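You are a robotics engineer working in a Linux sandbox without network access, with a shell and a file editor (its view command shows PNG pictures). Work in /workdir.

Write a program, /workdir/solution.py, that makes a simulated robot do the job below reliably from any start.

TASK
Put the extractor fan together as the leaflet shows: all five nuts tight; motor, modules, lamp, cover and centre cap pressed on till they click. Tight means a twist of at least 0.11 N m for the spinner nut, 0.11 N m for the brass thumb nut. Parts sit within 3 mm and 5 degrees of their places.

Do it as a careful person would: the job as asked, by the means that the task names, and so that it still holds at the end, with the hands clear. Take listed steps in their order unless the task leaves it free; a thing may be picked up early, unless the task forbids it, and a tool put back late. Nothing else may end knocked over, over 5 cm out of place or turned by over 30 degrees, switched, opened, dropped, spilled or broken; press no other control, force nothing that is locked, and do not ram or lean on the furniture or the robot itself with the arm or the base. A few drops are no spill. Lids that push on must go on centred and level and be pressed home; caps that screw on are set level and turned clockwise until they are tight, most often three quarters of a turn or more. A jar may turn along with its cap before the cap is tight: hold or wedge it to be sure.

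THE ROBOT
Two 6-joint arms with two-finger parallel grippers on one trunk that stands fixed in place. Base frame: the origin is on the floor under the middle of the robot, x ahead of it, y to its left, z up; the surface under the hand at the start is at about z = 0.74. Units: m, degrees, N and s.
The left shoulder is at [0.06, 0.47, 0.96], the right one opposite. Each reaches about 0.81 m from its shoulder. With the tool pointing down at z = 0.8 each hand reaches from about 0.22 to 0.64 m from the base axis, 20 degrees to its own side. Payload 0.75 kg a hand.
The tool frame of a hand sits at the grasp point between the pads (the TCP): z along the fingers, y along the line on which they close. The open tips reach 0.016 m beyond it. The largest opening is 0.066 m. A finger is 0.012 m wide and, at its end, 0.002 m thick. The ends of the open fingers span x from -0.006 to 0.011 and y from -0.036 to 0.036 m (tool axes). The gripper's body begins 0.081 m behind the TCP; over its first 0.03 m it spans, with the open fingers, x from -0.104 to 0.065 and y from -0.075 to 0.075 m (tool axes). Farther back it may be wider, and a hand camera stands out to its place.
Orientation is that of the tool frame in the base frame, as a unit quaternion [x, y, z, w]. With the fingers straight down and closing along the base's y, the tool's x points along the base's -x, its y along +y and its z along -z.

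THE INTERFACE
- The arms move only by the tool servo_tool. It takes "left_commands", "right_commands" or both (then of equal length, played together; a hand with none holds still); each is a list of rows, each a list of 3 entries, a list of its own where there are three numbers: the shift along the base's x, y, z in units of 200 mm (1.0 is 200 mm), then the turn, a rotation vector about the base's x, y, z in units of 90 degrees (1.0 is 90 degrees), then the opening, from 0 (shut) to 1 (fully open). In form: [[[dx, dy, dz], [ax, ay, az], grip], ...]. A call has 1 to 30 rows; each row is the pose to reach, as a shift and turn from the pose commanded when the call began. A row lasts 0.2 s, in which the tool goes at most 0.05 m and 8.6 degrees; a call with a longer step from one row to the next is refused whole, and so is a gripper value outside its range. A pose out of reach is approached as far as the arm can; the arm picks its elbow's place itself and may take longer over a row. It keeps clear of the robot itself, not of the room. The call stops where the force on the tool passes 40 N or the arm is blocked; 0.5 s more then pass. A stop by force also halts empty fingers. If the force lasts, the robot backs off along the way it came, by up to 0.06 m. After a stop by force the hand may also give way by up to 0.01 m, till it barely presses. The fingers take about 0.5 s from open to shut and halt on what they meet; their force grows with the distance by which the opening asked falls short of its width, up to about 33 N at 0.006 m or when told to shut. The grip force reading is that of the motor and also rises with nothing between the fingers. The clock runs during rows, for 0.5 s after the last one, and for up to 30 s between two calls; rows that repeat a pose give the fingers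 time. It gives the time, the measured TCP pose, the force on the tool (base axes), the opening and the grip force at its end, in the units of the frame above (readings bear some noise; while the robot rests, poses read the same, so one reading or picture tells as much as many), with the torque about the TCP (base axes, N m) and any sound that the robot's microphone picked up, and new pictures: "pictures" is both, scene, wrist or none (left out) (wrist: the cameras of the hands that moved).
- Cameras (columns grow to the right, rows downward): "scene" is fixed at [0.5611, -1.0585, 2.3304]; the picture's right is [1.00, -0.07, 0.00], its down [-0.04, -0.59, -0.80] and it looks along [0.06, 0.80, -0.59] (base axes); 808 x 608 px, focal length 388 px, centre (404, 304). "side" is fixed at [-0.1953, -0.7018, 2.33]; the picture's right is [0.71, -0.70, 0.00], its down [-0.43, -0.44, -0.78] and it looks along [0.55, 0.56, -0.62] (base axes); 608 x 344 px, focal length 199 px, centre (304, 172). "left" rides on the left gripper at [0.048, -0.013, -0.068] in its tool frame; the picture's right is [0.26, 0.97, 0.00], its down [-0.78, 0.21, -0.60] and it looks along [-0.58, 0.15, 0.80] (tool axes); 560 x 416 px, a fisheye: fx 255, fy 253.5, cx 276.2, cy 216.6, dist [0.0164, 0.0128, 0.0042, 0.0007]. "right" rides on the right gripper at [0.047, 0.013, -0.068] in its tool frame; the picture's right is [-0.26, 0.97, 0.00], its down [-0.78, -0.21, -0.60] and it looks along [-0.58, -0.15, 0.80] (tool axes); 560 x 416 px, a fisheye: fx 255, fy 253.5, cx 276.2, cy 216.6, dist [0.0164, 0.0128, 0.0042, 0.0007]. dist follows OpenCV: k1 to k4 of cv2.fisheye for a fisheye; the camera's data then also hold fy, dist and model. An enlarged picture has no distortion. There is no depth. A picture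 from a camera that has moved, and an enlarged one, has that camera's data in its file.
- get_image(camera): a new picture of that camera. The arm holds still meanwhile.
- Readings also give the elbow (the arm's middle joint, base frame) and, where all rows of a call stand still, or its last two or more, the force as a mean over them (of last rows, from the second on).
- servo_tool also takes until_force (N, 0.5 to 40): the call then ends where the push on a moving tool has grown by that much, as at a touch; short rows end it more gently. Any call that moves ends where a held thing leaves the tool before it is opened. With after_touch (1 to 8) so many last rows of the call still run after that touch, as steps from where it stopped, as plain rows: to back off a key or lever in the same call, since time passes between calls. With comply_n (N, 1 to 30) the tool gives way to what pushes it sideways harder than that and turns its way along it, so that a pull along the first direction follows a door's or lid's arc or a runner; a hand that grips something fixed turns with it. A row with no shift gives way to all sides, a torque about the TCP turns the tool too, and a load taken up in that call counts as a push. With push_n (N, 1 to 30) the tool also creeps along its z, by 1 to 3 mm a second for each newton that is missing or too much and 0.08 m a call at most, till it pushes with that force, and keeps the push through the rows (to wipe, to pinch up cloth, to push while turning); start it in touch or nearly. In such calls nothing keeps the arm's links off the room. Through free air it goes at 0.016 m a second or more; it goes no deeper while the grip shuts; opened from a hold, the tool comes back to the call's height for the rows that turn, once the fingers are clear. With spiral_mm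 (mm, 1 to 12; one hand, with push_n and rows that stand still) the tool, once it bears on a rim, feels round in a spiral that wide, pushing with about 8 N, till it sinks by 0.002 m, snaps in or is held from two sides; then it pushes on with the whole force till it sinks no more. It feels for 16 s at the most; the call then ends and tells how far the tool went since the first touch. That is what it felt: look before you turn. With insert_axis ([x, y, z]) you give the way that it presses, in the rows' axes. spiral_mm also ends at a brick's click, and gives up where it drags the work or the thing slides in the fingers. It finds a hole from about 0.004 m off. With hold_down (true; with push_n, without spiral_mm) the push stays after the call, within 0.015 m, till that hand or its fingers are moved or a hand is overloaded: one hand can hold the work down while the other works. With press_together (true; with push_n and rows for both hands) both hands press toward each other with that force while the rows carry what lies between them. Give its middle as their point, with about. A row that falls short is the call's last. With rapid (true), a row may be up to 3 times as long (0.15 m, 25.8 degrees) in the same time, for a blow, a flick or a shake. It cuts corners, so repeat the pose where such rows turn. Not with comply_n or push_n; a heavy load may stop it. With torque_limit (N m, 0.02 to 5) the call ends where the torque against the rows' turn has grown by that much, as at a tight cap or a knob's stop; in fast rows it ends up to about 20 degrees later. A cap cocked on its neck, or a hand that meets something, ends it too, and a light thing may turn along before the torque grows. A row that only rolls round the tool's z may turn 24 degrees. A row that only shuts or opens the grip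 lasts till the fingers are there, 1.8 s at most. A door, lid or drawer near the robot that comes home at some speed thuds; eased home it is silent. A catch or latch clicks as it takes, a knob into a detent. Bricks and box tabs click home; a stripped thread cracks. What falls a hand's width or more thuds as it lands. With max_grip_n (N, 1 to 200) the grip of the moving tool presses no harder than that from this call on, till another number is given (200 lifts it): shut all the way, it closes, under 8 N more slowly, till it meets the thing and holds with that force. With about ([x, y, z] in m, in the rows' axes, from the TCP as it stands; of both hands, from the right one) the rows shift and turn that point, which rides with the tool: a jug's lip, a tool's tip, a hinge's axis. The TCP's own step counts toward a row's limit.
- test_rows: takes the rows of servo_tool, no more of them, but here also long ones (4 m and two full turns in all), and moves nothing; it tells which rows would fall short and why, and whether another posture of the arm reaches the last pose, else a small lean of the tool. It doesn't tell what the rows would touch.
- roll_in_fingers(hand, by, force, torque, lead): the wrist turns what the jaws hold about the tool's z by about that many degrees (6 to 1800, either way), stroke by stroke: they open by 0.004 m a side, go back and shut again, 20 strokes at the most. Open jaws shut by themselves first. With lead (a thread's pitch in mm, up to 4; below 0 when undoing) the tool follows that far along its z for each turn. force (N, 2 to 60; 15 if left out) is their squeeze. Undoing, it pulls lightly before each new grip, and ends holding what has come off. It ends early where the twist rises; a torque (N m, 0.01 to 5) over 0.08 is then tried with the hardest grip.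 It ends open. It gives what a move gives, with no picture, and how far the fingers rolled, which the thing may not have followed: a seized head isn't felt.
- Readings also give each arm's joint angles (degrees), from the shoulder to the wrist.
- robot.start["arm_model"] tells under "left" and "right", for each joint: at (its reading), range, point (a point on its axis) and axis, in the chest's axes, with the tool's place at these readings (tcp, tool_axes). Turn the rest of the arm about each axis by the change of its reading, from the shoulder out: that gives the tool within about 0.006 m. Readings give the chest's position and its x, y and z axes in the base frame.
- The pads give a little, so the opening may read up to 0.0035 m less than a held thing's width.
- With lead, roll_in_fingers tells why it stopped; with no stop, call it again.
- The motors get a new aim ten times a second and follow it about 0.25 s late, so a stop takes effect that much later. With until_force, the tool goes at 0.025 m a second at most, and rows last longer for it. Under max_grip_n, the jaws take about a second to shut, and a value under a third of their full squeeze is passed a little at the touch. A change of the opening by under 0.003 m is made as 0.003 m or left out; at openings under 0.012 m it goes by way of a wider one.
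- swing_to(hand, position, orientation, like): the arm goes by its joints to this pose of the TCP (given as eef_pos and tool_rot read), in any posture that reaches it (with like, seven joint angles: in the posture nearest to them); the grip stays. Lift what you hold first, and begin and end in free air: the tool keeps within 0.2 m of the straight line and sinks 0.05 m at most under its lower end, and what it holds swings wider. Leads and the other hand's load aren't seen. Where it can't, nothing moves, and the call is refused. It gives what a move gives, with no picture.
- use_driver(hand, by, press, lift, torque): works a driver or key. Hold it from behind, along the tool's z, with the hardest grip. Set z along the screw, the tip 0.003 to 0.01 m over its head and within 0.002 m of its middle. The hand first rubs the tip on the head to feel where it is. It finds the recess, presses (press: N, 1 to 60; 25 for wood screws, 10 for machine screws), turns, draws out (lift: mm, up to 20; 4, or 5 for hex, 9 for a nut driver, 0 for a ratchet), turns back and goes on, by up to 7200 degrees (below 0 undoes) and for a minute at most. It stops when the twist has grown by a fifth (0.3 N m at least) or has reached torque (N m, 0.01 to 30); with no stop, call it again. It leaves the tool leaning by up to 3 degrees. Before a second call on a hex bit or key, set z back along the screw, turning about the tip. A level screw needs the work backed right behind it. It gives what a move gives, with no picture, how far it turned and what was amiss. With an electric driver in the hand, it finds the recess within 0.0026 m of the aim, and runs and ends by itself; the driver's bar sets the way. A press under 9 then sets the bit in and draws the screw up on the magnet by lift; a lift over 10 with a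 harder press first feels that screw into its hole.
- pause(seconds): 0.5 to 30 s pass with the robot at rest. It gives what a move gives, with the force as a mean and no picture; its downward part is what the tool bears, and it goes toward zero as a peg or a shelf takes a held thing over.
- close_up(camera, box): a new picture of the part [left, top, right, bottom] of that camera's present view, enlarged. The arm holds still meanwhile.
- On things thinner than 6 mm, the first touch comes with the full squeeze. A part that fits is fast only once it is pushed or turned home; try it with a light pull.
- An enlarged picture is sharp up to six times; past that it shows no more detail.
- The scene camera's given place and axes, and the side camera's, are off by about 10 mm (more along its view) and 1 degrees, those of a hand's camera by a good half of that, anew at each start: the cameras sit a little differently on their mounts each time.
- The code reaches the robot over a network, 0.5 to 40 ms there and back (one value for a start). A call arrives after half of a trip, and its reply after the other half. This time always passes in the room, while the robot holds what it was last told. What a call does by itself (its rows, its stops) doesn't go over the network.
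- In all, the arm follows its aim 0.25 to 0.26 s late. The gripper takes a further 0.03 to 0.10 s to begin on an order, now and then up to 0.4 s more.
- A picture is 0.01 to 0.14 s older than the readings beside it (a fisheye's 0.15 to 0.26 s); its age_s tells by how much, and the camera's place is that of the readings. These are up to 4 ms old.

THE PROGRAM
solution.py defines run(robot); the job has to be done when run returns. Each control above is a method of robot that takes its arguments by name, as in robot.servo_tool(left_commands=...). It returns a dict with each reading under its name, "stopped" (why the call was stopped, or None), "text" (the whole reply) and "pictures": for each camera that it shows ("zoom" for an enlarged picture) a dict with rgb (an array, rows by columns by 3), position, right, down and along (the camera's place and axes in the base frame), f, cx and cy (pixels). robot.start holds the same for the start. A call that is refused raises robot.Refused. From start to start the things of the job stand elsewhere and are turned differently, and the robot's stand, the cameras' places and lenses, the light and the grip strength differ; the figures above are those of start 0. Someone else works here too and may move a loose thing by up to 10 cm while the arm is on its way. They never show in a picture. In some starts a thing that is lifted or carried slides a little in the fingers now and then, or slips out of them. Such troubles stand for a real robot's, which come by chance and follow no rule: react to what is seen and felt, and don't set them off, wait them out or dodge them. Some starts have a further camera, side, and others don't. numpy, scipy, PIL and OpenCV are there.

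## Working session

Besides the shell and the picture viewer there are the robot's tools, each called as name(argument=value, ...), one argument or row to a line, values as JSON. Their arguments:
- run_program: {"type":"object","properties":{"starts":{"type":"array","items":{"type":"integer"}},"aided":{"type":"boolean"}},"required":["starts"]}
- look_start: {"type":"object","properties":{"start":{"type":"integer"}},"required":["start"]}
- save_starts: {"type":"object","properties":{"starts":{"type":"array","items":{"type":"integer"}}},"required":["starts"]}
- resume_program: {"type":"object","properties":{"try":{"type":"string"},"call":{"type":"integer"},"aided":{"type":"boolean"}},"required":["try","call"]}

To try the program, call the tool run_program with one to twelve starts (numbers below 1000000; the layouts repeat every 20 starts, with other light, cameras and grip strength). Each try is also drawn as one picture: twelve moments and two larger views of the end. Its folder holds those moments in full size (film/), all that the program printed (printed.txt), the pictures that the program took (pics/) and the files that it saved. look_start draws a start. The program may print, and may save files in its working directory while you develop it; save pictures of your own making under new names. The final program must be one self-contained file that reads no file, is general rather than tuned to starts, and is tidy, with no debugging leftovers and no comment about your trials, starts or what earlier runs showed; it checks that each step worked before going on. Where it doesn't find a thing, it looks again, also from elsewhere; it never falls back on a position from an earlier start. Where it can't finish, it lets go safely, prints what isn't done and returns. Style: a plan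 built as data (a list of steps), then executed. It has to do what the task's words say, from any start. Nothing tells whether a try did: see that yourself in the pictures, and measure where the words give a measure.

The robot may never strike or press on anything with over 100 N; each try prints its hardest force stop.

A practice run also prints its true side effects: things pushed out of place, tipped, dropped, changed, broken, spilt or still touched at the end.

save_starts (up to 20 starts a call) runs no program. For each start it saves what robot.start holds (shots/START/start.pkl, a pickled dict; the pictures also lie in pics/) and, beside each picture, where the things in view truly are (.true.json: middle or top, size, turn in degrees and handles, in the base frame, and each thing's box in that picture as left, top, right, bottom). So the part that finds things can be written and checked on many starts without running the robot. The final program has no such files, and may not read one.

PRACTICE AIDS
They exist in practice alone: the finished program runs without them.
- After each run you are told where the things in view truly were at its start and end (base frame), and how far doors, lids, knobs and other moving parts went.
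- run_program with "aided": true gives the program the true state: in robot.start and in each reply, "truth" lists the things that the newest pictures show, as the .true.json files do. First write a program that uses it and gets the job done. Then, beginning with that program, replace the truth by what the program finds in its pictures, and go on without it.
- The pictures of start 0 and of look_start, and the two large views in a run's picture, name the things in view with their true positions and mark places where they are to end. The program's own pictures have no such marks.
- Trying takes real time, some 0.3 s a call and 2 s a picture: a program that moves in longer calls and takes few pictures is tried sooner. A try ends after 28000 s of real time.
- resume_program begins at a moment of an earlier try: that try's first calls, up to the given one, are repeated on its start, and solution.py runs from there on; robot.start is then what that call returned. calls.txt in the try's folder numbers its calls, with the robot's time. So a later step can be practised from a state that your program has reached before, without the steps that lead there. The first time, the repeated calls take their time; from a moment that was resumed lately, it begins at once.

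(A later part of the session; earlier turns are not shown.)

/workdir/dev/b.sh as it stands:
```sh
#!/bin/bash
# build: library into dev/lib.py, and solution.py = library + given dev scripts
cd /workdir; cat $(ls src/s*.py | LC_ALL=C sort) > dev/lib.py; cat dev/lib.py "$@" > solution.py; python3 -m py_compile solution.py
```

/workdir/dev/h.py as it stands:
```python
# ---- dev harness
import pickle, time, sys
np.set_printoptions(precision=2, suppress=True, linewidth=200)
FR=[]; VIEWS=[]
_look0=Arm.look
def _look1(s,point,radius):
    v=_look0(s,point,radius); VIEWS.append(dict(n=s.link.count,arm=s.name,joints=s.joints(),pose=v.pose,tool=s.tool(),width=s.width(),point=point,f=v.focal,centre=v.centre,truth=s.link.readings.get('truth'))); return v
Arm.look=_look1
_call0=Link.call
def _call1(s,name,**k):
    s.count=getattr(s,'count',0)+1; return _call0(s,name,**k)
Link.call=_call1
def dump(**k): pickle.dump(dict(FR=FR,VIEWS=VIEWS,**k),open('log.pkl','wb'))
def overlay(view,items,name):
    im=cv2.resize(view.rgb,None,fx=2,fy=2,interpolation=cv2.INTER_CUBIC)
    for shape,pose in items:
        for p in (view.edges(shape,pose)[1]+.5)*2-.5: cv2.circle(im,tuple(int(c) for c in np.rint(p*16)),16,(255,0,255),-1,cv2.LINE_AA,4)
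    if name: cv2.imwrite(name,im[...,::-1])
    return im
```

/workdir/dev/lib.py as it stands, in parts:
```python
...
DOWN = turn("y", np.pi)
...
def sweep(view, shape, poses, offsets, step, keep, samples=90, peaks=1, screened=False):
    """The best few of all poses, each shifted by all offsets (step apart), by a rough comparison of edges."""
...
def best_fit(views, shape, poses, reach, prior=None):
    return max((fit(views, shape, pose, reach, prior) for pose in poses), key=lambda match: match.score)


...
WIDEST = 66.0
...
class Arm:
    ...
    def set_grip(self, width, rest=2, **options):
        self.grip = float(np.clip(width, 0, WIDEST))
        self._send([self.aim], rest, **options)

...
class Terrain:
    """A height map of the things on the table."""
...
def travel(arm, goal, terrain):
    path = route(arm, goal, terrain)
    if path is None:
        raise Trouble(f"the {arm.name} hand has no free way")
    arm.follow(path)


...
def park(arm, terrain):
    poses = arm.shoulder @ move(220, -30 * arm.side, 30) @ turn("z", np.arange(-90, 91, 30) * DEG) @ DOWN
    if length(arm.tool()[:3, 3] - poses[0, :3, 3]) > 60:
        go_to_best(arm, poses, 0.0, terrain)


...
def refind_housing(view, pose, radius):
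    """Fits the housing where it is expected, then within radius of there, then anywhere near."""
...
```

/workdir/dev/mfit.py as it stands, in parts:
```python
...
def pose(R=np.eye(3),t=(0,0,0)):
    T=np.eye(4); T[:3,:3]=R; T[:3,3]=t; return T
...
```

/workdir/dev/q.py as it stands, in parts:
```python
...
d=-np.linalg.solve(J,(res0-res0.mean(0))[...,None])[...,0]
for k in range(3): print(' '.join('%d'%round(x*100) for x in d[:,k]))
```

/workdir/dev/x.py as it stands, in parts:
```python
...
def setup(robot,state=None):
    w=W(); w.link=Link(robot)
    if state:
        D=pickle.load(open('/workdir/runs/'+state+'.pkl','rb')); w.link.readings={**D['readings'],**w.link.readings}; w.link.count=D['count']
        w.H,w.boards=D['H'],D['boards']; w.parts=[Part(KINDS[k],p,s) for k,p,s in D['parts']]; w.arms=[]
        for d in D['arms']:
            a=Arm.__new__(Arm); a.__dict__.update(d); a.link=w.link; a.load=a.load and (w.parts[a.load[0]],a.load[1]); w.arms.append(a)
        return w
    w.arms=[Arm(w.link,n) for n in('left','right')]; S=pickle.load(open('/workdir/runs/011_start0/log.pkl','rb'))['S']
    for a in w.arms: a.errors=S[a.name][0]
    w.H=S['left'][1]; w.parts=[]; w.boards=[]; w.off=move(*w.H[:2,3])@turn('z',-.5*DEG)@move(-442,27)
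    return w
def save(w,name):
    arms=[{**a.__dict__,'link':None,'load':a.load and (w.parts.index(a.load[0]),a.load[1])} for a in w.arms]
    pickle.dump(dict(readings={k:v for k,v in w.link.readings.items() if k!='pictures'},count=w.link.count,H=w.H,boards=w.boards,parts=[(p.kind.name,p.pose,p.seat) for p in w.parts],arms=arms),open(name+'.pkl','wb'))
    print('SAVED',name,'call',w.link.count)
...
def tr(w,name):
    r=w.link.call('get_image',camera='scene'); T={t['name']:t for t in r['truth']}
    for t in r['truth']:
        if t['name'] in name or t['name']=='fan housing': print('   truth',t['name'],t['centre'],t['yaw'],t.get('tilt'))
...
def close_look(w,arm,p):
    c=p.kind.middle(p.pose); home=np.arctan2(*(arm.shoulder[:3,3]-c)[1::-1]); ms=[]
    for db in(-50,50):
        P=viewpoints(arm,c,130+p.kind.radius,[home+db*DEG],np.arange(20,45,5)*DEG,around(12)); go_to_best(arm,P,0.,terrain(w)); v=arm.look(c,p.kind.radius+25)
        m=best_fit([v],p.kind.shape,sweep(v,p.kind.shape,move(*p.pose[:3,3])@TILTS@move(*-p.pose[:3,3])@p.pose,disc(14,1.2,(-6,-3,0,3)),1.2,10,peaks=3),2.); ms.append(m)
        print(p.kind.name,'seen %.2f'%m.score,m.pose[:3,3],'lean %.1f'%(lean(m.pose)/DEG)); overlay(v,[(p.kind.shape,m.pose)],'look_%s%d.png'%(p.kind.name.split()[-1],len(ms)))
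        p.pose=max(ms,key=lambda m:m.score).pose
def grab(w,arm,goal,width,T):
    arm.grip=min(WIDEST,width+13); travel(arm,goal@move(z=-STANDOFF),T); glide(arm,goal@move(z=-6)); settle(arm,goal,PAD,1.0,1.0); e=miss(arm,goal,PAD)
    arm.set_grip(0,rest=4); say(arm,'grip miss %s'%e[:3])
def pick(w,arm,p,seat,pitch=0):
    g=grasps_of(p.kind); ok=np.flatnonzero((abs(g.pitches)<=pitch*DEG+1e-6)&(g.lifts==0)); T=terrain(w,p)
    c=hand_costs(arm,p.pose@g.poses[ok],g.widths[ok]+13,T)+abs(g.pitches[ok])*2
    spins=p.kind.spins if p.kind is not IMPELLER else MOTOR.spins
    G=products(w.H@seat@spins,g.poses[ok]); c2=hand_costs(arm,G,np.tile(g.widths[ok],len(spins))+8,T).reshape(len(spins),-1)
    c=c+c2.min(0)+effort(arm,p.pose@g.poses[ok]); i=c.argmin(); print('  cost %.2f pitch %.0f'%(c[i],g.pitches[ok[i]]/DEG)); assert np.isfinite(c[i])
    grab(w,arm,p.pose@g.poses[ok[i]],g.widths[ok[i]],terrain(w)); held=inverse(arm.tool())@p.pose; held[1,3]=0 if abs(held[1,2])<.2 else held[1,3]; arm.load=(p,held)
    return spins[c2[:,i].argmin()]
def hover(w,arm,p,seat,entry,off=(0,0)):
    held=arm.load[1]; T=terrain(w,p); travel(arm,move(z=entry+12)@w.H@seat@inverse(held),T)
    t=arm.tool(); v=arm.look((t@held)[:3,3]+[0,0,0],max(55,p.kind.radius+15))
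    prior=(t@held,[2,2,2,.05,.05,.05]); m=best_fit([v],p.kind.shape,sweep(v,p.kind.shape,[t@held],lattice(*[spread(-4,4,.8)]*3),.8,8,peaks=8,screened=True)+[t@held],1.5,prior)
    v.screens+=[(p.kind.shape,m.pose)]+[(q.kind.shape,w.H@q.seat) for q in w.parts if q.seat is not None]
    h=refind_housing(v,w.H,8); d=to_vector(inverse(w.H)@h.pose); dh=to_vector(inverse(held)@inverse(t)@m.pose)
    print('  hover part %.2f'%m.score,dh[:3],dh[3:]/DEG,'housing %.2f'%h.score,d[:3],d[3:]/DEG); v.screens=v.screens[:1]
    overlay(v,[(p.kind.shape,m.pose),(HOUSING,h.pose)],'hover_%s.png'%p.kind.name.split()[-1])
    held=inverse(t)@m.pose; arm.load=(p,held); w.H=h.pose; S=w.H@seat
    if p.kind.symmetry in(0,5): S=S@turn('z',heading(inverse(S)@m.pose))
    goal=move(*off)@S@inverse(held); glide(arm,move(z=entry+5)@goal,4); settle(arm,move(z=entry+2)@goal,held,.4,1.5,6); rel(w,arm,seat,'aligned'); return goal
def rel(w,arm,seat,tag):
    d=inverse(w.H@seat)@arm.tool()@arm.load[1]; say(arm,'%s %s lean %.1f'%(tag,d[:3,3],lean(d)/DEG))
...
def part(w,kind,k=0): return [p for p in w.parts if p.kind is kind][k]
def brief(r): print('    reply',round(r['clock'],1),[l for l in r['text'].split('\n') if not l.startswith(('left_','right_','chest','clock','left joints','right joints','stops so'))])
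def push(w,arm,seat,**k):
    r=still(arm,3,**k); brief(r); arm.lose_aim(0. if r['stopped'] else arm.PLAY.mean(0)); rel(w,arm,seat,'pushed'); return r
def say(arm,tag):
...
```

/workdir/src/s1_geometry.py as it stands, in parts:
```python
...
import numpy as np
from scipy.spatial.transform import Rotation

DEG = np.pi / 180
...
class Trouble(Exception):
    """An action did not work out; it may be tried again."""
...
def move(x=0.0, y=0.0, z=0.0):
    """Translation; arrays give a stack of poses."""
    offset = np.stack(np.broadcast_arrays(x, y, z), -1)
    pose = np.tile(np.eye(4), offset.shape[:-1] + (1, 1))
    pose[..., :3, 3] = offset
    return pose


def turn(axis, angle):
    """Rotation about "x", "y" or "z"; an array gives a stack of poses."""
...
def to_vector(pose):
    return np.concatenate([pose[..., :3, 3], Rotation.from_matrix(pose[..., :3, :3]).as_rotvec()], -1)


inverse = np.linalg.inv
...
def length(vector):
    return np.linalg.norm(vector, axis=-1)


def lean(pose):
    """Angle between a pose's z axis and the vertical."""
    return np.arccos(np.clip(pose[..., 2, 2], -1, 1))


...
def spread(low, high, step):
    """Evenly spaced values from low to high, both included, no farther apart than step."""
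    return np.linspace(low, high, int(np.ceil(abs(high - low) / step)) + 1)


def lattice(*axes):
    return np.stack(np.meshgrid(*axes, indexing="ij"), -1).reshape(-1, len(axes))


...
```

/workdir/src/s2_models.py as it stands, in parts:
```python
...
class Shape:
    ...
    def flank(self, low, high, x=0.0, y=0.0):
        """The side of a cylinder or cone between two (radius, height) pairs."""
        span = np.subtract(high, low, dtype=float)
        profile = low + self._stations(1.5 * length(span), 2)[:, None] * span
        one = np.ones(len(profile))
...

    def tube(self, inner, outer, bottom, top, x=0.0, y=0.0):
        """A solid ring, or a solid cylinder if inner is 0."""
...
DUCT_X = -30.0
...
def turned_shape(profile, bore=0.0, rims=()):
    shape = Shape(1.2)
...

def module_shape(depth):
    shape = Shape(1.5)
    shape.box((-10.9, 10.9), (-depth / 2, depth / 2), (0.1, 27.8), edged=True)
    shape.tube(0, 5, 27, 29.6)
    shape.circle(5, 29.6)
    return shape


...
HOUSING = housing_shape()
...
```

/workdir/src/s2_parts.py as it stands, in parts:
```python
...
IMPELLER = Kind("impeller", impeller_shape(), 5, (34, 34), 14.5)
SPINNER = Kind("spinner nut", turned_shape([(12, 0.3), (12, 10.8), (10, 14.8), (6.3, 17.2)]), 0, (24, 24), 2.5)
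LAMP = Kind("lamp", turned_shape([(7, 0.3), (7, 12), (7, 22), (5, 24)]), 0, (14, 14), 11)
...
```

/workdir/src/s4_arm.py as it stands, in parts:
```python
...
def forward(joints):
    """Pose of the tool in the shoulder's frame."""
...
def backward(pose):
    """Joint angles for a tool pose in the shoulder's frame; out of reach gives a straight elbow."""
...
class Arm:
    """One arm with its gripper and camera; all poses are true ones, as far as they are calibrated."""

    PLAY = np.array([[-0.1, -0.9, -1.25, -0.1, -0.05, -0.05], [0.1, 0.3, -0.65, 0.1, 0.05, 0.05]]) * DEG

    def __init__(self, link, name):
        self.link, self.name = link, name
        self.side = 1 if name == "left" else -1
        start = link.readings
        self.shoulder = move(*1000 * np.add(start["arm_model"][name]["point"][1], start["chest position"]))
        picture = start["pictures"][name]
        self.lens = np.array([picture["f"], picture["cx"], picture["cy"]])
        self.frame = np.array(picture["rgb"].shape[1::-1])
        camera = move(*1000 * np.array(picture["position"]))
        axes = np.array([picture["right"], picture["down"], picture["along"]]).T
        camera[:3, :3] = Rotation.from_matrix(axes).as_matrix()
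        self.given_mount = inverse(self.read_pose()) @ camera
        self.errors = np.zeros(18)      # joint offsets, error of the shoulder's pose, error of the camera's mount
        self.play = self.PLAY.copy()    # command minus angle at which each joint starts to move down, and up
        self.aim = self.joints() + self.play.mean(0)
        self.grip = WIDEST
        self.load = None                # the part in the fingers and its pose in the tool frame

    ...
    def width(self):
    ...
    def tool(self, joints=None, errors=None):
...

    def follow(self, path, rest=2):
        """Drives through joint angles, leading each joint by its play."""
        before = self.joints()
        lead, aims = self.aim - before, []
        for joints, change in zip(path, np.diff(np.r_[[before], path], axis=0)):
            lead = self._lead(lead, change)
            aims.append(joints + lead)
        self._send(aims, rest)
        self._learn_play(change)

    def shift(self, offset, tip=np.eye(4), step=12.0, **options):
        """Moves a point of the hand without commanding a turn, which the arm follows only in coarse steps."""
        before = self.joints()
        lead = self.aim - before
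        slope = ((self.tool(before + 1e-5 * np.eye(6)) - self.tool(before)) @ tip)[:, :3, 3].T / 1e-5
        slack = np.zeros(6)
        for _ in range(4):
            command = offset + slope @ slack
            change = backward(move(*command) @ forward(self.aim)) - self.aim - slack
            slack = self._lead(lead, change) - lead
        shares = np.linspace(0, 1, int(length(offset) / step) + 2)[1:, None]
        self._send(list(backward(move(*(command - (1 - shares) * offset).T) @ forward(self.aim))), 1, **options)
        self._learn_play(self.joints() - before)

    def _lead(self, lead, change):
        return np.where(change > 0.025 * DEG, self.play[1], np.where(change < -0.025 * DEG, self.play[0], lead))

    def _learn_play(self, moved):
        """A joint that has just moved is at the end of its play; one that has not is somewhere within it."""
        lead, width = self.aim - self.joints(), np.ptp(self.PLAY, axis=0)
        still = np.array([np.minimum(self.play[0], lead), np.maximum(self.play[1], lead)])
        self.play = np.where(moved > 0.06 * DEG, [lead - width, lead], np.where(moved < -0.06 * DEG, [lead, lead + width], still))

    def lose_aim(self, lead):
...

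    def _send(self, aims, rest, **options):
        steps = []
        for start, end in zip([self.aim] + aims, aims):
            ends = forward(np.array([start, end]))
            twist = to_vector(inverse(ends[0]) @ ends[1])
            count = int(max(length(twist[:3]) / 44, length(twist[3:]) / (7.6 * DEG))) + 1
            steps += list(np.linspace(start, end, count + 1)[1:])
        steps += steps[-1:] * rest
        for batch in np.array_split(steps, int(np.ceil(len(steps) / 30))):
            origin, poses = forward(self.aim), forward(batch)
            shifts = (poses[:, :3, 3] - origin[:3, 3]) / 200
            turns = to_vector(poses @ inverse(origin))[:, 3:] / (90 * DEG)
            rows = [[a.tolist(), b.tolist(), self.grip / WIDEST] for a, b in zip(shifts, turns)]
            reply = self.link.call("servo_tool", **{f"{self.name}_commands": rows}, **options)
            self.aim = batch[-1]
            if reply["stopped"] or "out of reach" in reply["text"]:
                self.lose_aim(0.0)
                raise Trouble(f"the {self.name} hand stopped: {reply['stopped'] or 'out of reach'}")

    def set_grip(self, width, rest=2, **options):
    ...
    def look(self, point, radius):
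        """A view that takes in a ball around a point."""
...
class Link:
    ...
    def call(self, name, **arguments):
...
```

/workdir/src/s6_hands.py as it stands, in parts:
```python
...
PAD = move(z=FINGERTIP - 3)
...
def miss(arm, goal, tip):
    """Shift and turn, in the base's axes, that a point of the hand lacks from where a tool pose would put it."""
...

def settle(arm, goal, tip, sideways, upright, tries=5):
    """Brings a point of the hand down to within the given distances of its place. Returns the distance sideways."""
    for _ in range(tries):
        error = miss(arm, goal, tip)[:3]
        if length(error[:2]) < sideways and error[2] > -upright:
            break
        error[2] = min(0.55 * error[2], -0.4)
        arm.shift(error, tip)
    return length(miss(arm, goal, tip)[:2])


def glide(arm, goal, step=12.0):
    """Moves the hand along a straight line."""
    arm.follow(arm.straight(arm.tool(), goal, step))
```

View /workdir/pics/a.png

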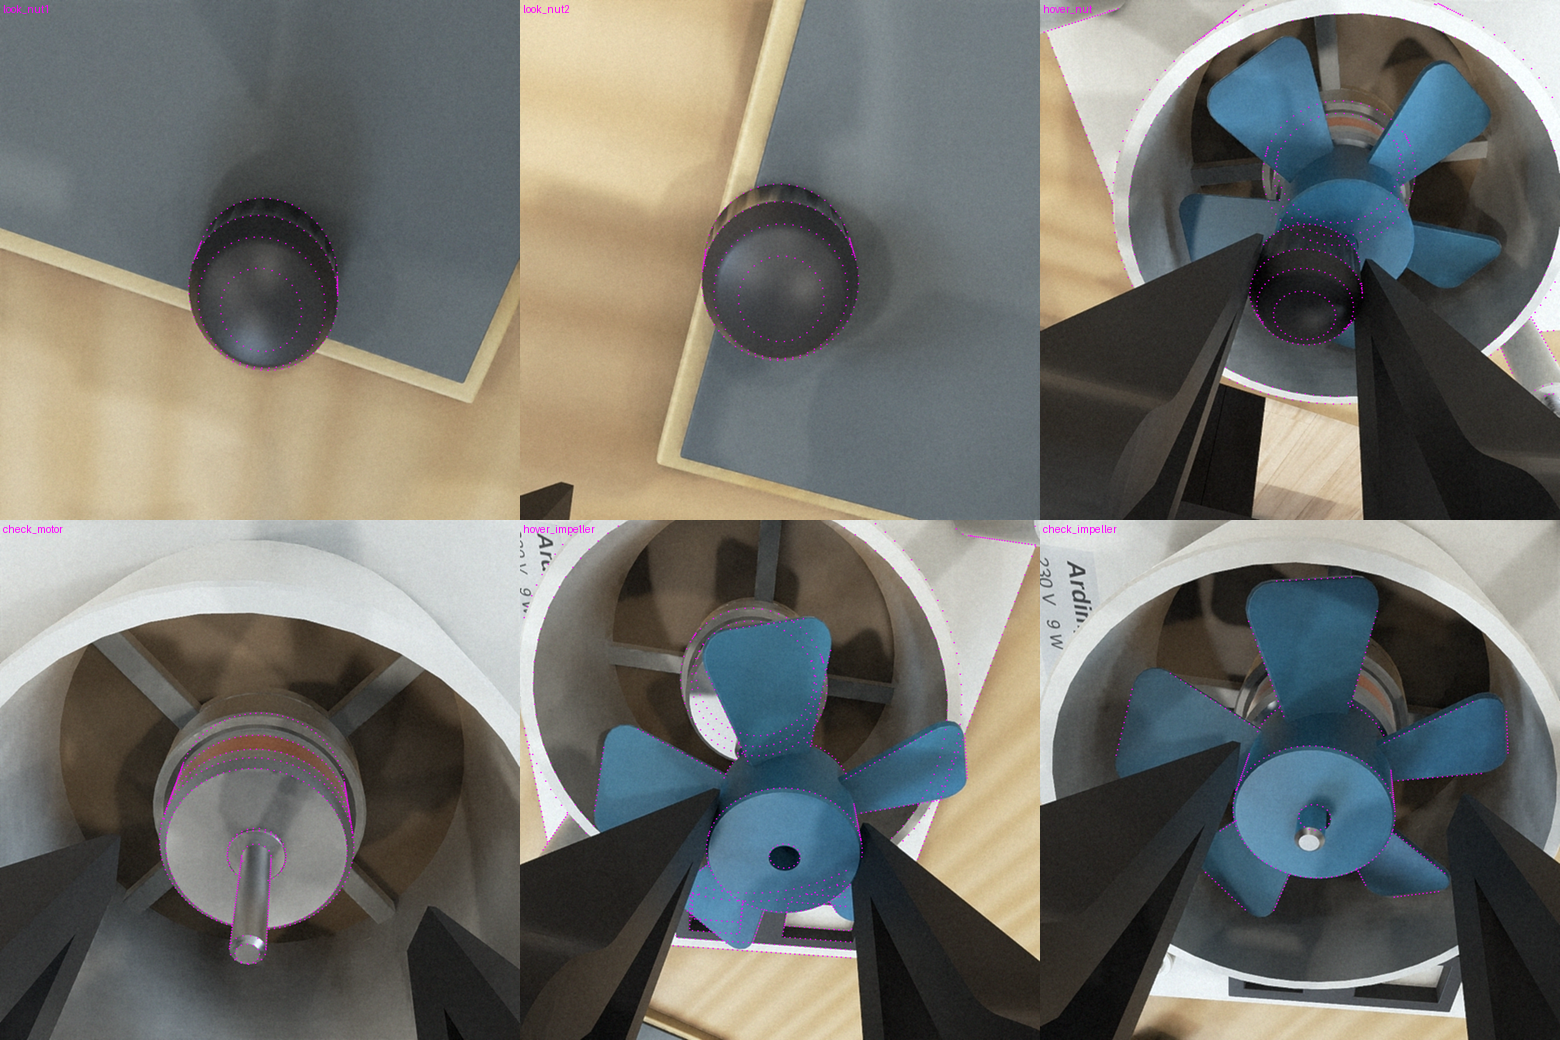

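```bash
cd /workdir; python3 - <<'E'
p='src/s4_arm.py'; s=open(p).read()
a=s.index('    def follow('); b=s.index('    def _send(')
s=s[:a]+'''    def follow(self, path, rest=2):
        """Drives through joint angles, leading each joint by its sag and its play."""
        aims = []
        for joints, change in zip(path, np.diff(np.r_[[self.joints()], path], axis=0)):
            self.trend = np.where(np.abs(change) > 0.03 * DEG, np.sign(change), self.trend)
            aims.append(joints + self.sag + self.trend * self.PLAY)
        self._send(aims, rest)
        self.sag = np.clip(self.aim - self.joints() - self.trend * self.PLAY, self.SAG - 3 * DEG, self.SAG + 3 * DEG)

    def nudge(self, wanted, tip):
        """A small shift and turn of a point of the hand, which reverses neither shoulder nor elbow for their wide play."""
        joints = self.joints()
        here, moved = self.tool(joints) @ tip, self.tool(joints + 1e-5 * np.eye(6)) @ tip
        slope = np.c_[moved[:, :3, 3] - here[:3, 3], to_vector(moved @ inverse(here))[:, 3:]].T / 1e-5
        weight = 1 / np.array([0.1, 0.1, 0.3, 1.5 * DEG, 1.5 * DEG, 0.5 * DEG])
        change = lsq_linear(np.r_[slope * weight[:, None], np.eye(6) / (2 * DEG)], np.r_[wanted * weight, np.zeros(6)],
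                            ([-1, 0, 0, -1, -1, -1], 1), method="bvls").x
        trend = np.where(np.abs(change) > 0.03 * DEG, np.sign(change), self.trend)
        play, self.trend = (trend - self.trend) * self.PLAY * [1, 0.5, 0.5, 1, 1, 1], trend
        self._send([self.aim + change + play], 1)

    def shift(self, offset, step=10.0, rest=1, **options):
        """Moves the commanded pose without a turn."""
        shares = np.linspace(0, 1, int(length(offset) / step) + 2)[1:, None]
        aims = backward(move(*(shares * offset).T) @ forward(self.aim))
        self.trend = np.where(np.abs(aims[-1] - self.aim) > 0.3 * DEG, np.sign(aims[-1] - self.aim), self.trend)
        return self._send(list(aims), rest, **options)

    def lose_aim(self):
        """Takes the measured pose for the commanded one, as the robot does after a stop."""
        self.aim, self.sag, self.trend = self.joints(), self.SAG.copy(), np.zeros(6)

'''+s[b:]
s=s.replace("    PLAY = np.array([[-0.1, -0.9, -1.25, -0.1, -0.05, -0.05], [0.1, 0.3, -0.65, 0.1, 0.05, 0.05]]) * DEG\n","    SAG = np.array([0, -0.3, -0.9, 0, 0, 0]) * DEG\n    PLAY = np.array([0.1, 0.7, 0.3, 0.05, 0.05, 0.05]) * DEG\n")
s=s.replace("""        self.play = self.PLAY.copy()    # command minus angle at which each joint starts to move down, and up
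        self.aim = self.joints() + self.play.mean(0)
""","""        self.sag = self.SAG.copy()      # command minus angle of each joint, in the middle of its play
        self.trend = np.zeros(6)        # the way that each joint moved last
        self.aim = self.joints() + self.sag
""")
s=s.replace("""                self.lose_aim(0.0)
                raise Trouble(f"the {self.name} hand stopped: {reply['stopped'] or 'out of reach'}")
""","""                self.lose_aim()
                raise Trouble(f"the {self.name} hand stopped: {reply['stopped'] or 'out of reach'}")
        return reply
""")
open(p,'w').write(s)
p='src/s1_geometry.py'; s=open(p).read()
s=s.replace("from scipy.spatial.transform","from scipy.optimize import lsq_linear\nfrom scipy.spatial.transform"); open(p,'w').write(s)
p='src/s6_hands.py'; s=open(p).read()
a=s.index('def settle('); b=s.index('def glide(')
s=s[:a]+'''def settle(arm, goal, tip, sideways, above):
    """Lowers a point of the hand to within the given distances beside and above its place; tells if that worked."""
    for _ in range(9):
        error = miss(arm, goal, tip)
        if length(error[:2]) < sideways and error[2] > -above:
            return True
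        if error[2] > 0.5:
            return False
        error[2] = min(0.55 * (error[2] + 0.4 * above), -0.3)
        arm.nudge(error, tip)
    return False


'''+s[b:]
open(p,'w').write(s)
p='src/s2_models.py'; s=open(p).read()
s=s.replace('''def module_shape(''','''def spinner_shape():
    shape = turned_shape([(12, 0.3), (12, 10.8)])
    dome = [(12, 10.8), (11.3, 12.9), (10, 14.8), (8.3, 16.2), (6.3, 17.2), (3, 17.9)]
    for low, high in zip(dome, dome[1:]):
        shape.tube(0, high[0], low[1] - 0.3, high[1])
        shape.flank(low, high)
    return shape


def module_shape(''')
open(p,'w').write(s)
p='src/s2_parts.py'; s=open(p).read()
s=s.replace('turned_shape([(12, 0.3), (12, 10.8), (10, 14.8), (6.3, 17.2)])','spinner_shape()'); open(p,'w').write(s)
p='dev/x.py'; s=open(p).read()
s=s.replace("glide(arm,goal@move(z=-6)); settle(arm,goal,PAD,1.0,1.0);","glide(arm,goal@move(z=-9)); settle(arm,goal,PAD,1.2,1.2);")
s=s.replace("travel(arm,move(z=entry+12)@","travel(arm,move(z=entry+22)@")
s=s.replace("glide(arm,move(z=entry+5)@goal,4); settle(arm,move(z=entry+2)@goal,held,.4,1.5,6); rel(w,arm,seat,'aligned'); return goal","""
    for k in range(3):
        if settle(arm,move(z=entry+.5)@goal,held,.5,3.): break
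        rel(w,arm,seat,'again'); glide(arm,move(z=entry+30)@goal); glide(arm,move(z=entry+16)@goal,5)
    rel(w,arm,seat,'aligned'); return goal""")
s=s.replace("arm.lose_aim(0. if r['stopped'] else arm.PLAY.mean(0))","arm.lose_aim()")
s=s.replace("a.link=w.link; a.load","a.__dict__.setdefault('sag',Arm.SAG.copy()); a.__dict__.setdefault('trend',np.zeros(6)); a.link=w.link; a.load")
s+='''
def inhand(w,arm,seat,name):
    p,held=arm.load; t=arm.tool(); v=arm.look((t@held)[:3,3],max(55,p.kind.radius+15))
    m=best_fit([v],p.kind.shape,sweep(v,p.kind.shape,[t@held],lattice(*[spread(-4,4,.8)]*3),.8,8,peaks=8,screened=True)+[t@held],1.5,(t@held,[2,2,2,.05,.05,.05]))
    v.screens+=[(p.kind.shape,m.pose)]+[(q.kind.shape,w.H@q.seat) for q in w.parts if q.seat is not None]; h=refind_housing(v,w.H,8); d=inverse(h.pose@seat)@m.pose
    print('   seen %.2f %.2f'%(m.score,h.score),d[:3,3],'lean %.1f'%(lean(d)/DEG),'H',to_vector(inverse(w.H)@h.pose)[:3]); v.screens=v.screens[:1]; overlay(v,[(p.kind.shape,m.pose),(HOUSING,h.pose)],name+'.png')
def roll(w,arm,**k):
    r=w.link.call('roll_in_fingers',hand=arm.name,**k); brief(r); arm.lose_aim(); arm.grip=arm.width(); return r
'''
open(p,'w').write(s)
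E
cat > dev/e12.py <<'E'
def run(robot):
    w=setup(robot,'022_start0/imp_in'); L,R=w.arms
    p=part(w,SPINNER); seat=move(DUCT_X,0,61); close_look(w,L,p); seat=seat@pick(w,L,p,seat); goal=hover(w,L,p,seat,8); save(w,'sp_hover')
    for k in range(5): L.shift(np.array([0,0,-2.])); rel(w,L,seat,'down')
    inhand(w,L,seat,'sp1'); tr(w,['spinner nut']);  save(w,'sp_on')
    roll(w,L,by=720,lead=1.0,torque=.15,force=20); rel(w,L,seat,'rolled'); tr(w,['spinner nut','impeller'])
E
dev/b.sh dev/h.py dev/x.py dev/e12.py
```

```text
(no output)
```

resume_program(
  try="022_start0",
  call=65,
  aided=true,
)

```text
start 0: the program ran to its end; ended at 200 s after 29 calls; force stops 0; side effects: none; picture: runs/028_start0/film.png
truly, at the start (base frame, m): fan housing middle [0.442, -0.027, 0.779], turned -2.0 degrees; impeller middle [0.349, 0.444, 0.761], turned 164.0 degrees; fan grille middle [0.486, 0.338, 0.761], turned 177.0 degrees; fan motor middle [0.321, 0.216, 0.78], turned -125.0 degrees; spinner nut middle [0.534, 0.189, 0.758], turned 126.0 degrees; timer module middle [0.4, -0.192, 0.764], turned 178.0 degrees; humidity sensor middle [0.322, -0.421, 0.764], turned -19.0 degrees; pilot lamp middle [0.528, -0.367, 0.761], turned 161.0 degrees; terminal cover middle [0.381, -0.351, 0.767], turned -99.0 degrees; brass thumb nut middle [0.354, 0.291, 0.755], turned 48.0 degrees; brass thumb nut middle [0.468, 0.169, 0.75], turned 173.0 degrees; brass thumb nut middle [0.531, -0.23, 0.755], turned 30.0 degrees; brass thumb nut middle [0.577, -0.34, 0.755], turned -90.0 degrees; brass centre cap middle [0.303, -0.175, 0.752], turned 33.0 degrees; fan fittings board middle [0.433, -0.327, 0.744], turned -93.0 degrees; fan parts board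 middle [0.435, 0.319, 0.744], turned -93.0 degrees
truly, at the end (base frame, m): fan housing middle [0.37, -0.018, 0.779], turned -58.0 degrees; impeller middle [0.355, 0.009, 0.789], turned 56.0 degrees; fan grille middle [0.486, 0.338, 0.761], turned 177.0 degrees; fan motor middle [0.354, 0.008, 0.778], turned 48.0 degrees; spinner nut middle [0.354, 0.008, 0.816], turned -84.0 degrees; timer module middle [0.4, -0.192, 0.764], turned 178.0 degrees; humidity sensor middle [0.322, -0.421, 0.764], turned -19.0 degrees; terminal cover middle [0.381, -0.351, 0.767], turned -99.0 degrees; brass thumb nut middle [0.354, 0.291, 0.755], turned 48.0 degrees; brass thumb nut middle [0.468, 0.169, 0.75], turned 173.0 degrees; brass thumb nut middle [0.531, -0.23, 0.755], turned 30.0 degrees; brass centre cap middle [0.303, -0.175, 0.752], turned 33.0 degrees; fan fittings board middle [0.433, -0.327, 0.744], turned -93.0 degrees; fan parts board middle [0.435, 0.319, 0.744], turned -93.0 degrees; fan leaflet middle [0.732, 0.058, 0.873], turned -95.0 degrees
spinner nut seen 0.66 [524.42 184.52 748.93] lean 0.6
spinner nut seen 0.58 [524.26 183.69 749.58] lean 0.3
  cost 0.77 pitch 0
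   grip miss [ 0.03 -0.1  -1.  ] F [-16.4, 8.4, 3.9] w 23.0
  hover part 0.58 [ 0.28 -0.2  -0.57] [-1.82 -0.07 -0.  ] housing 0.62 [-0.01 -0.3  -0.76] [0.01 0.17 0.06]
   aligned [ 0.05 -0.38  8.32] lean 2.5 F [-2.9, 5.9, 1.9] w 23.0
SAVED sp_hover call 85
   down [ 0.12 -0.46  8.12] lean 2.5 F [-0.3, 1.3, 2.8] w 23.0
   down [ 0.51 -0.56  7.92] lean 2.6 F [0.3, 2.3, 3.2] w 23.0
   down [ 1.04 -0.33  5.91] lean 2.7 F [-0.2, 2.2, 7.4] w 23.0
   down [ 1.18 -0.34  5.81] lean 2.7 F [2.6, -3.8, 10.6] w 23.0
   down [ 1.29 -0.29  5.8 ] lean 2.8 F [2.4, -1.8, 12.0] w 23.0
   seen 0.52 0.58 [ 0.06 -0.21  6.22] lean 1.6 H [ 1.02  0.28 -0.07]
   truth fan housing [0.37, -0.018, 0.779] -58.0 0
   truth spinner nut [0.354, 0.007, 0.816] -44.0 0
SAVED sp_on call 92
    reply 199.9 ['stopped: the force on the tool changed by as much as was asked; the commanded pose is now the measured one', 'fingers rolled: 40.0', 'strokes: 1']
   rolled [-0.74  0.47 -5.12] lean 1.2 F [5.1, -6.5, -1.4] w 65.9
   truth fan housing [0.37, -0.018, 0.779] -58.0 0
   truth impeller [0.355, 0.009, 0.789] 56.0 0
   truth spinner nut [0.354, 0.008, 0.816] -84.0 0
```

```bash
cd /workdir; cat >> dev/x.py <<'E'
def tr(w,name):
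    r=w.link.call('get_image',camera='scene'); print('   truth',[(t['name'][-7:],t['centre'],t['yaw'],t.get('tilt')) for t in r['truth'] if t['name'] in name or t['name']=='fan housing'])
E
cat > dev/e12.py <<'E'
def run(robot):
    w=setup(robot,'028_start0/sp_on'); L,R=w.arms; seat=move(DUCT_X,0,61)
    L.shift(np.array([0,0,5.])); rel(w,L,seat,'up'); print(L.joints()/DEG)
    for k in range(3):
        roll(w,L,by=720,lead=1.0,torque=.15,force=20); rel(w,L,seat,'rolled'); tr(w,['spinner nut','impeller','fan motor']); print(L.joints()/DEG)
E
dev/b.sh dev/h.py dev/x.py dev/e12.py
```

```text
(no output)
```

resume_program(
  try="028_start0",
  call=92,
  aided=true,
)

```text
start 0: the program ran to its end; ended at 261 s after 7 calls; force stops 0; side effects: xf spinner is still touched; picture: runs/029_start0/film.png
truly, at the start (base frame, m): fan housing middle [0.442, -0.027, 0.779], turned -2.0 degrees; impeller middle [0.349, 0.444, 0.761], turned 164.0 degrees; fan grille middle [0.486, 0.338, 0.761], turned 177.0 degrees; fan motor middle [0.321, 0.216, 0.78], turned -125.0 degrees; spinner nut middle [0.534, 0.189, 0.758], turned 126.0 degrees; timer module middle [0.4, -0.192, 0.764], turned 178.0 degrees; humidity sensor middle [0.322, -0.421, 0.764], turned -19.0 degrees; pilot lamp middle [0.528, -0.367, 0.761], turned 161.0 degrees; terminal cover middle [0.381, -0.351, 0.767], turned -99.0 degrees; brass thumb nut middle [0.354, 0.291, 0.755], turned 48.0 degrees; brass thumb nut middle [0.468, 0.169, 0.75], turned 173.0 degrees; brass thumb nut middle [0.531, -0.23, 0.755], turned 30.0 degrees; brass thumb nut middle [0.577, -0.34, 0.755], turned -90.0 degrees; brass centre cap middle [0.303, -0.175, 0.752], turned 33.0 degrees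; fan fittings board middle [0.433, -0.327, 0.744], turned -93.0 degrees; fan parts board middle [0.435, 0.319, 0.744], turned -93.0 degrees
truly, at the end (base frame, m): fan housing middle [0.364, -0.018, 0.78], turned -56.0 degrees; impeller middle [0.348, 0.008, 0.789], turned 59.0 degrees; fan grille middle [0.486, 0.338, 0.761], turned 177.0 degrees; fan motor middle [0.347, 0.007, 0.778], turned 50.0 degrees; spinner nut middle [0.347, 0.007, 0.816], turned -95.0 degrees; timer module middle [0.4, -0.192, 0.764], turned 178.0 degrees; humidity sensor middle [0.322, -0.421, 0.764], turned -19.0 degrees; pilot lamp middle [0.528, -0.367, 0.761], turned 161.0 degrees; terminal cover middle [0.381, -0.351, 0.767], turned -99.0 degrees; brass thumb nut middle [0.468, 0.169, 0.75], turned 173.0 degrees; brass thumb nut middle [0.531, -0.23, 0.755], turned 30.0 degrees; brass thumb nut middle [0.577, -0.34, 0.755], turned -90.0 degrees; brass centre cap middle [0.303, -0.175, 0.752], turned 33.0 degrees; fan fittings board middle [0.433, -0.327, 0.744], turned -93.0 degrees; fan parts board middle [0.435, 0.319, 0.744], turned -93.0 degrees; fan leaflet middle [0.732, 0.058, 0.873], turned -95.0 degrees
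   up [ 1.26 -0.03  6.1 ] lean 2.8 F [3.0, -4.3, 6.7] w 23.0
[-59.52  45.55  64.46   4.09  66.14 108.15]
    reply 191.2 ['fingers rolled: 43.0', 'strokes: 4', 'stopped: the arm has no room for the strokes']
   rolled [ 0.59 -0.27  5.13] lean 1.8 F [-1.7, 5.1, 0.1] w 22.7
   truth [('housing', [0.369, -0.017, 0.779], -58.0, 0), ('mpeller', [0.354, 0.009, 0.789], 57.0, 0), ('n motor', [0.353, 0.008, 0.778], 48.0, 0), ('ner nut', [0.353, 0.008, 0.816], -84.0, 0)]
[-59.79  45.46  64.84   4.68  65.65 175.11]
    reply 222.2 ['fingers rolled: 14.0', 'strokes: 3', 'stopped: the arm has no room for the strokes']
   rolled [-0.51 -1.32  4.07] lean 1.4 F [1.7, -3.1, 2.1] w 23.2
   truth [('housing', [0.369, -0.017, 0.779], -57.0, 0), ('mpeller', [0.354, 0.01, 0.789], 57.0, 0), ('n motor', [0.353, 0.008, 0.778], 49.0, 0), ('ner nut', [0.353, 0.008, 0.816], -98.0, 0)]
[-59.79  45.43  65.11   4.44  65.59 155.78]
    reply 260.8 ['fingers rolled: 2.0', 'strokes: 3', 'stopped: the arm has no room for the strokes']
   rolled [-3.85 -6.02 -1.6 ] lean 3.0 F [-3.3, 7.8, 0.1] w 22.4
   truth [('housing', [0.364, -0.018, 0.78], -56.0, 0), ('mpeller', [0.348, 0.008, 0.789], 59.0, 0), ('n motor', [0.347, 0.007, 0.778], 50.0, 0), ('ner nut', [0.347, 0.007, 0.816], -95.0, 0)]
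[-60.91  45.26  66.66   6.09  64.3  175.3 ]
```

```bash
cd /workdir; cat >> dev/x.py <<'E'
def spin(arm,deg,step=22,**k):
    a=arm.aim.copy(); n=int(abs(deg)/step)+1; o=forward(a); z=o[:3,2]
    r=arm.link.call('servo_tool',**{arm.name+'_commands':[[[0,0,0],(z*deg*(i+1)/n/90).tolist(),arm.grip/WIDEST] for i in range(n)]},**k)
    if r['stopped'] or 'push_n' in k: arm.lose_aim()
    else: arm.aim=a+np.r_[0,0,0,0,0,deg*DEG]
    if k: brief(r); print('    M',r[arm.name+'_moment'])
    return r
E
cat > dev/e12.py <<'E'
def run(robot):
    w=setup(robot,'028_start0/sp_on'); L,R=w.arms; seat=move(DUCT_X,0,61); N=['spinner nut','impeller','fan motor']
    L.shift(np.array([0,0,7.])); rel(w,L,seat,'up')
    for k in range(4):
        L.set_grip(31); spin(L,-155-L.aim[5]/DEG); rel(w,L,seat,'back'); L.set_grip(0); rel(w,L,seat,'shut')
        if k>=1: L.shift(np.array([0,0,-2.]))
        spin(L,310,torque_limit=.15); rel(w,L,seat,'rolled'); print(L.joints()/DEG); tr(w,N)
E
dev/b.sh dev/h.py dev/x.py dev/e12.py
```

```text
(no output)
```

resume_program(
  try="028_start0",
  call=92,
  aided=true,
)

```text
start 0: the program ran to its end; ended at 214 s after 24 calls; force stops 0; side effects: none; picture: runs/030_start0/film.png
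truly, at the start (base frame, m): fan housing middle [0.442, -0.027, 0.779], turned -2.0 degrees; impeller middle [0.349, 0.444, 0.761], turned 164.0 degrees; fan grille middle [0.486, 0.338, 0.761], turned 177.0 degrees; fan motor middle [0.321, 0.216, 0.78], turned -125.0 degrees; spinner nut middle [0.534, 0.189, 0.758], turned 126.0 degrees; timer module middle [0.4, -0.192, 0.764], turned 178.0 degrees; humidity sensor middle [0.322, -0.421, 0.764], turned -19.0 degrees; pilot lamp middle [0.528, -0.367, 0.761], turned 161.0 degrees; terminal cover middle [0.381, -0.351, 0.767], turned -99.0 degrees; brass thumb nut middle [0.354, 0.291, 0.755], turned 48.0 degrees; brass thumb nut middle [0.468, 0.169, 0.75], turned 173.0 degrees; brass thumb nut middle [0.531, -0.23, 0.755], turned 30.0 degrees; brass thumb nut middle [0.577, -0.34, 0.755], turned -90.0 degrees; brass centre cap middle [0.303, -0.175, 0.752], turned 33.0 degrees; fan fittings board middle [0.433, -0.327, 0.744], turned -93.0 degrees; fan parts board middle [0.435, 0.319, 0.744], turned -93.0 degrees
truly, at the end (base frame, m): fan housing middle [0.364, 0.007, 0.779], turned -104.0 degrees; impeller middle [0.372, 0.036, 0.789], turned -19.0 degrees; fan grille middle [0.486, 0.338, 0.761], turned 177.0 degrees; fan motor middle [0.371, 0.036, 0.778], turned 2.0 degrees; spinner nut middle [0.371, 0.036, 0.815], turned -172.0 degrees; timer module middle [0.4, -0.192, 0.764], turned 178.0 degrees; humidity sensor middle [0.322, -0.421, 0.764], turned -19.0 degrees; terminal cover middle [0.381, -0.351, 0.767], turned -99.0 degrees; brass thumb nut middle [0.531, -0.23, 0.755], turned 30.0 degrees; brass centre cap middle [0.303, -0.175, 0.752], turned 33.0 degrees; fan fittings board middle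 [0.433, -0.327, 0.744], turned -93.0 degrees; fan parts board middle [0.435, 0.319, 0.744], turned -93.0 degrees; fan leaflet middle [0.732, 0.058, 0.873], turned -95.0 degrees
   up [ 1.17 -0.1   6.21] lean 2.7 F [2.8, -3.4, 3.7] w 23.0
   back [-0.84 -3.17 -4.35] lean 0.6 F [11.6, -20.5, 1.4] w 30.8
   shut [-0.55 -0.86 -3.41] lean 0.5 F [7.5, -11.9, 0.1] w 21.9
    reply 176.8 []
    M [-0.33, -0.12, -0.02]
   rolled [ 0.78  1.77 -3.68] lean 1.1 F [11.2, -16.3, -2.4] w 21.9
[-59.16  46.42  64.77   3.63  65.03 153.53]
   truth [('housing', [0.367, -0.018, 0.78], -67.0, 0), ('mpeller', [0.356, 0.008, 0.789], -50.0, 1), ('n motor', [0.355, 0.009, 0.778], 39.0, 0), ('ner nut', [0.355, 0.009, 0.815], 3.0, 0)]
   back [-1.27 -2.13 -4.68] lean 0.6 F [13.3, -21.0, 0.3] w 30.8
   shut [-1.14 -2.21 -4.19] lean 0.5 F [8.2, -13.7, -1.8] w 0.0
    reply 188.6 []
    M [0.08, -0.11, 0.05]
   rolled [-2.72 -7.42 -7.89] lean 0.6 F [4.9, -14.8, -1.5] w 0.0
[-59.86  46.81  64.86   2.9   65.5  153.44]
   truth [('housing', [0.366, 0.001, 0.779], -62.0, 0), ('mpeller', [0.354, 0.029, 0.789], 19.0, 0), ('n motor', [0.352, 0.028, 0.778], 43.0, 0), ('ner nut', [0.352, 0.028, 0.815], -6.0, 0)]
   back [-1.47  0.44 -7.08] lean 0.8 F [8.7, -15.4, -1.8] w 31.1
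   shut [-2.42 -0.81 -7.65] lean 1.0 F [4.2, -7.1, -2.3] w 0.0
    reply 203.8 []
    M [0.3, 0.06, -0.02]
   rolled [ -3.07  -2.56 -12.16] lean 0.2 F [11.1, -18.0, -1.8] w 0.0
[-59.54  47.05  65.27   3.43  64.81 153.77]
   truth [('housing', [0.34, -0.025, 0.779], -174.0, 0), ('mpeller', [0.371, -0.024, 0.789], -92.0, 0), ('n motor', [0.37, -0.022, 0.778], -69.0, 0), ('ner nut', [0.37, -0.022, 0.815], 122.0, 0)]
   back [-2.55  1.86 -4.97] lean 1.0 F [10.6, -12.8, 3.9] w 31.1
   shut [-1.88  0.81 -6.2 ] lean 0.6 F [8.3, -12.7, 0.4] w 0.0
    reply 214.3 []
    M [0.17, 0.0, -0.02]
   rolled [ -3.92  -2.82 -14.15] lean 0.1 F [8.6, -15.7, -1.7] w 0.0
[-59.64  47.18  65.44   3.62  64.67 153.58]
   truth [('housing', [0.364, 0.007, 0.779], -104.0, 0), ('mpeller', [0.372, 0.036, 0.789], -19.0, 0), ('n motor', [0.371, 0.036, 0.778], 2.0, 0), ('ner nut', [0.371, 0.036, 0.815], -172.0, 0)]
```

```bash
cd /workdir; cat > dev/e9.py <<'E'
def run(robot):
    w=setup(robot); link=w.link; arm=w.arms[0]; T=Terrain([]); tip=move(z=18); park(w.arms[1],T)
    def sync():
        P=arm.shoulder@forward(arm.aim); t=link.readings['clock']
        r=link.call('swing_to',hand='left',position=(P[:3,3]/1000).tolist(),orientation=Rotation.from_matrix(P[:3,:3]).as_quat().tolist()); brief(r); print('   took',r['clock']-t)
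    for R in (550,480):
        az=-np.arccos(270/R); r=np.array([np.cos(az),np.sin(az),0]); t=np.array([-r[1],r[0],0])
        goal=move(*(np.array([60,470,860])+R*r))@turn('z',az+np.pi-2.6)@DOWN
        def e(tag): m=(arm.tool()@tip-goal@tip)[:3,3]; print(tag,'%.1f,%.1f,%.1f'%(m@r,m@t,m[2]),'lead',(arm.aim-arm.joints())/DEG,'F',np.array([r,t,[0,0,1]])@link.readings['left_wrist_force'],'roll %.0f'%(arm.joints()[5]/DEG))
        travel(arm,move(z=30)@goal,T); e('travel'); sync(); e('sync'); glide(arm,goal,5); e('glide')
        s=-np.sign(arm.aim[5])
        for k in range(4): spin(arm,s*140); e('half'); spin(arm,s*140); e('spin'); s=-s
E
dev/b.sh dev/h.py dev/x.py dev/e9.py
```

```text
(no output)
```

run_program(
  starts=[0],
  aided=true,
)

```text
start 0: the program ran to its end; ended at 46 s after 23 calls; force stops 0; side effects: none; picture: runs/031_start0/film.png
truly, at the start (base frame, m): fan housing middle [0.442, -0.027, 0.779], turned -2.0 degrees; impeller middle [0.349, 0.444, 0.761], turned 164.0 degrees; fan grille middle [0.486, 0.338, 0.761], turned 177.0 degrees; fan motor middle [0.321, 0.216, 0.78], turned -125.0 degrees; spinner nut middle [0.534, 0.189, 0.758], turned 126.0 degrees; timer module middle [0.4, -0.192, 0.764], turned 178.0 degrees; humidity sensor middle [0.322, -0.421, 0.764], turned -19.0 degrees; pilot lamp middle [0.528, -0.367, 0.761], turned 161.0 degrees; terminal cover middle [0.381, -0.351, 0.767], turned -99.0 degrees; brass thumb nut middle [0.354, 0.291, 0.755], turned 48.0 degrees; brass thumb nut middle [0.468, 0.169, 0.75], turned 173.0 degrees; brass thumb nut middle [0.531, -0.23, 0.755], turned 30.0 degrees; brass thumb nut middle [0.577, -0.34, 0.755], turned -90.0 degrees; brass centre cap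 middle [0.303, -0.175, 0.752], turned 33.0 degrees; fan fittings board middle [0.433, -0.327, 0.744], turned -93.0 degrees; fan parts board middle [0.435, 0.319, 0.744], turned -93.0 degrees
truly, at the end (base frame, m): fan housing middle [0.442, -0.027, 0.779], turned -2.0 degrees; impeller middle [0.349, 0.444, 0.761], turned 164.0 degrees; fan grille middle [0.486, 0.338, 0.761], turned 177.0 degrees; fan motor middle [0.321, 0.216, 0.78], turned -125.0 degrees; spinner nut middle [0.534, 0.189, 0.758], turned 126.0 degrees; timer module middle [0.4, -0.192, 0.764], turned 178.0 degrees; humidity sensor middle [0.322, -0.421, 0.764], turned -19.0 degrees; pilot lamp middle [0.528, -0.367, 0.761], turned 161.0 degrees; terminal cover middle [0.381, -0.351, 0.767], turned -99.0 degrees; brass thumb nut middle [0.354, 0.291, 0.755], turned 48.0 degrees; brass thumb nut middle [0.468, 0.169, 0.75], turned 173.0 degrees; brass thumb nut middle [0.531, -0.23, 0.755], turned 30.0 degrees; brass thumb nut middle [0.577, -0.34, 0.755], turned -90.0 degrees; brass centre cap middle [0.303, -0.175, 0.752], turned 33.0 degrees; fan parts board middle [0.435, 0.319, 0.744], turned -93.0 degrees; fan fittings board middle [0.433, -0.327, 0.744], turned -93.0 degrees
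travel -1.1,0.2,29.7 lead [ 0.    0.85 -1.78  0.25  0.53  0.14] F [ 3.93 -0.15  4.4 ] roll -32
    reply 6.0 []
   took 0.7000000000000002
sync -0.8,0.4,22.4 lead [ 0.01 -0.13 -1.39  0.18  0.55  0.05] F [-26.02  -0.14  -2.1 ] roll -32
glide 2.2,1.6,-4.4 lead [-0.08 -0.41  0.02  0.04 -0.15  0.03] F [6.68 0.25 5.6 ] roll -32
half 1.6,1.8,-7.9 lead [-0.04 -0.57 -0.37 -0.12  0.27  0.7 ] F [-7.13 -0.23  1.1 ] roll 108
spin -0.5,-0.2,-9.0 lead [ 0.24 -0.69 -0.36 -0.33 -0.21 73.32] F [-25.25   1.03  -1.3 ] roll 175
half 0.1,-2.1,-8.8 lead [ 0.23 -0.74 -0.22  0.22 -0.2  71.84] F [ 3.74 -0.5   2.1 ] roll 37
spin 0.5,-0.6,-12.8 lead [ 0.13 -0.86 -0.76  0.08  0.69 72.15] F [ 5.47 -0.67 -0.1 ] roll -104
half -1.8,-0.9,-10.4 lead [ 0.13 -0.72 -0.58  0.18 -0.24 73.06] F [-10.91   0.41   1.4 ] roll 35
spin 0.6,0.0,-9.8 lead [ 0.23 -0.79 -0.33 -0.36  0.11 73.83] F [10.52  0.96  3.  ] roll 175
half -1.1,-2.0,-8.5 lead [ 0.18 -0.85  0.05  0.32 -0.81 71.69] F [-13.22  -0.24   1.2 ] roll 37
spin 0.8,-0.4,-12.0 lead [ 0.15 -0.88 -0.58 -0.04  0.54 71.98] F [ 2.28 -0.02 -0.1 ] roll -104
travel -0.2,-3.1,24.3 lead [ 0.4  -2.49 -0.   -0.22  0.1  73.39] F [20.79 -1.44 -0.9 ] roll -105
    reply 29.0 []
   took 1.6000000000000014
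sync -3.6,-1.5,24.6 lead [ 0.09 -2.2  -0.42  0.06 -0.28  0.22] F [-7.27 -0.38 -6.7 ] roll -32
glide 1.1,2.0,7.0 lead [ 0.09 -0.3   0.09 -0.04 -0.15  0.18] F [ 3.98 -1.26  5.1 ] roll -29
half -0.3,2.4,3.8 lead [ 0.11 -0.53 -0.17 -0.21 -0.02  0.68] F [ 0.97 -0.18  2.1 ] roll 111
spin -0.3,2.8,3.6 lead [ 0.17 -0.51 -0.26 -0.5   0.12 76.32] F [-3.43  1.36  2.3 ] roll 175
half -2.2,0.5,2.8 lead [ 0.17 -0.62 -0.24  0.18 -0.37 74.76] F [-2.88  0.03  2.6 ] roll 36
spin 0.8,1.7,2.0 lead [ 0.12 -0.69 -0.28 -0.06  0.54 74.96] F [8.36 0.73 3.5 ] roll -104
half -3.4,1.3,1.0 lead [ 0.   -0.7  -0.46  0.34 -0.27 75.67] F [-16.52   1.32  -1.6 ] roll 36
spin -0.5,1.7,2.1 lead [ 0.23 -0.8  -0.06 -0.31 -0.1  76.44] F [ 5.35 -0.85  2.5 ] roll 175
half -1.6,0.4,2.1 lead [ 0.19 -0.78 -0.09  0.18 -0.35 74.62] F [-10.93  -0.42   1.  ] roll 37
spin -0.7,1.3,0.2 lead [ 0.19 -0.72 -0.6  -0.1   0.66 74.91] F [ 9.81 -0.51  1.9 ] roll -104
```

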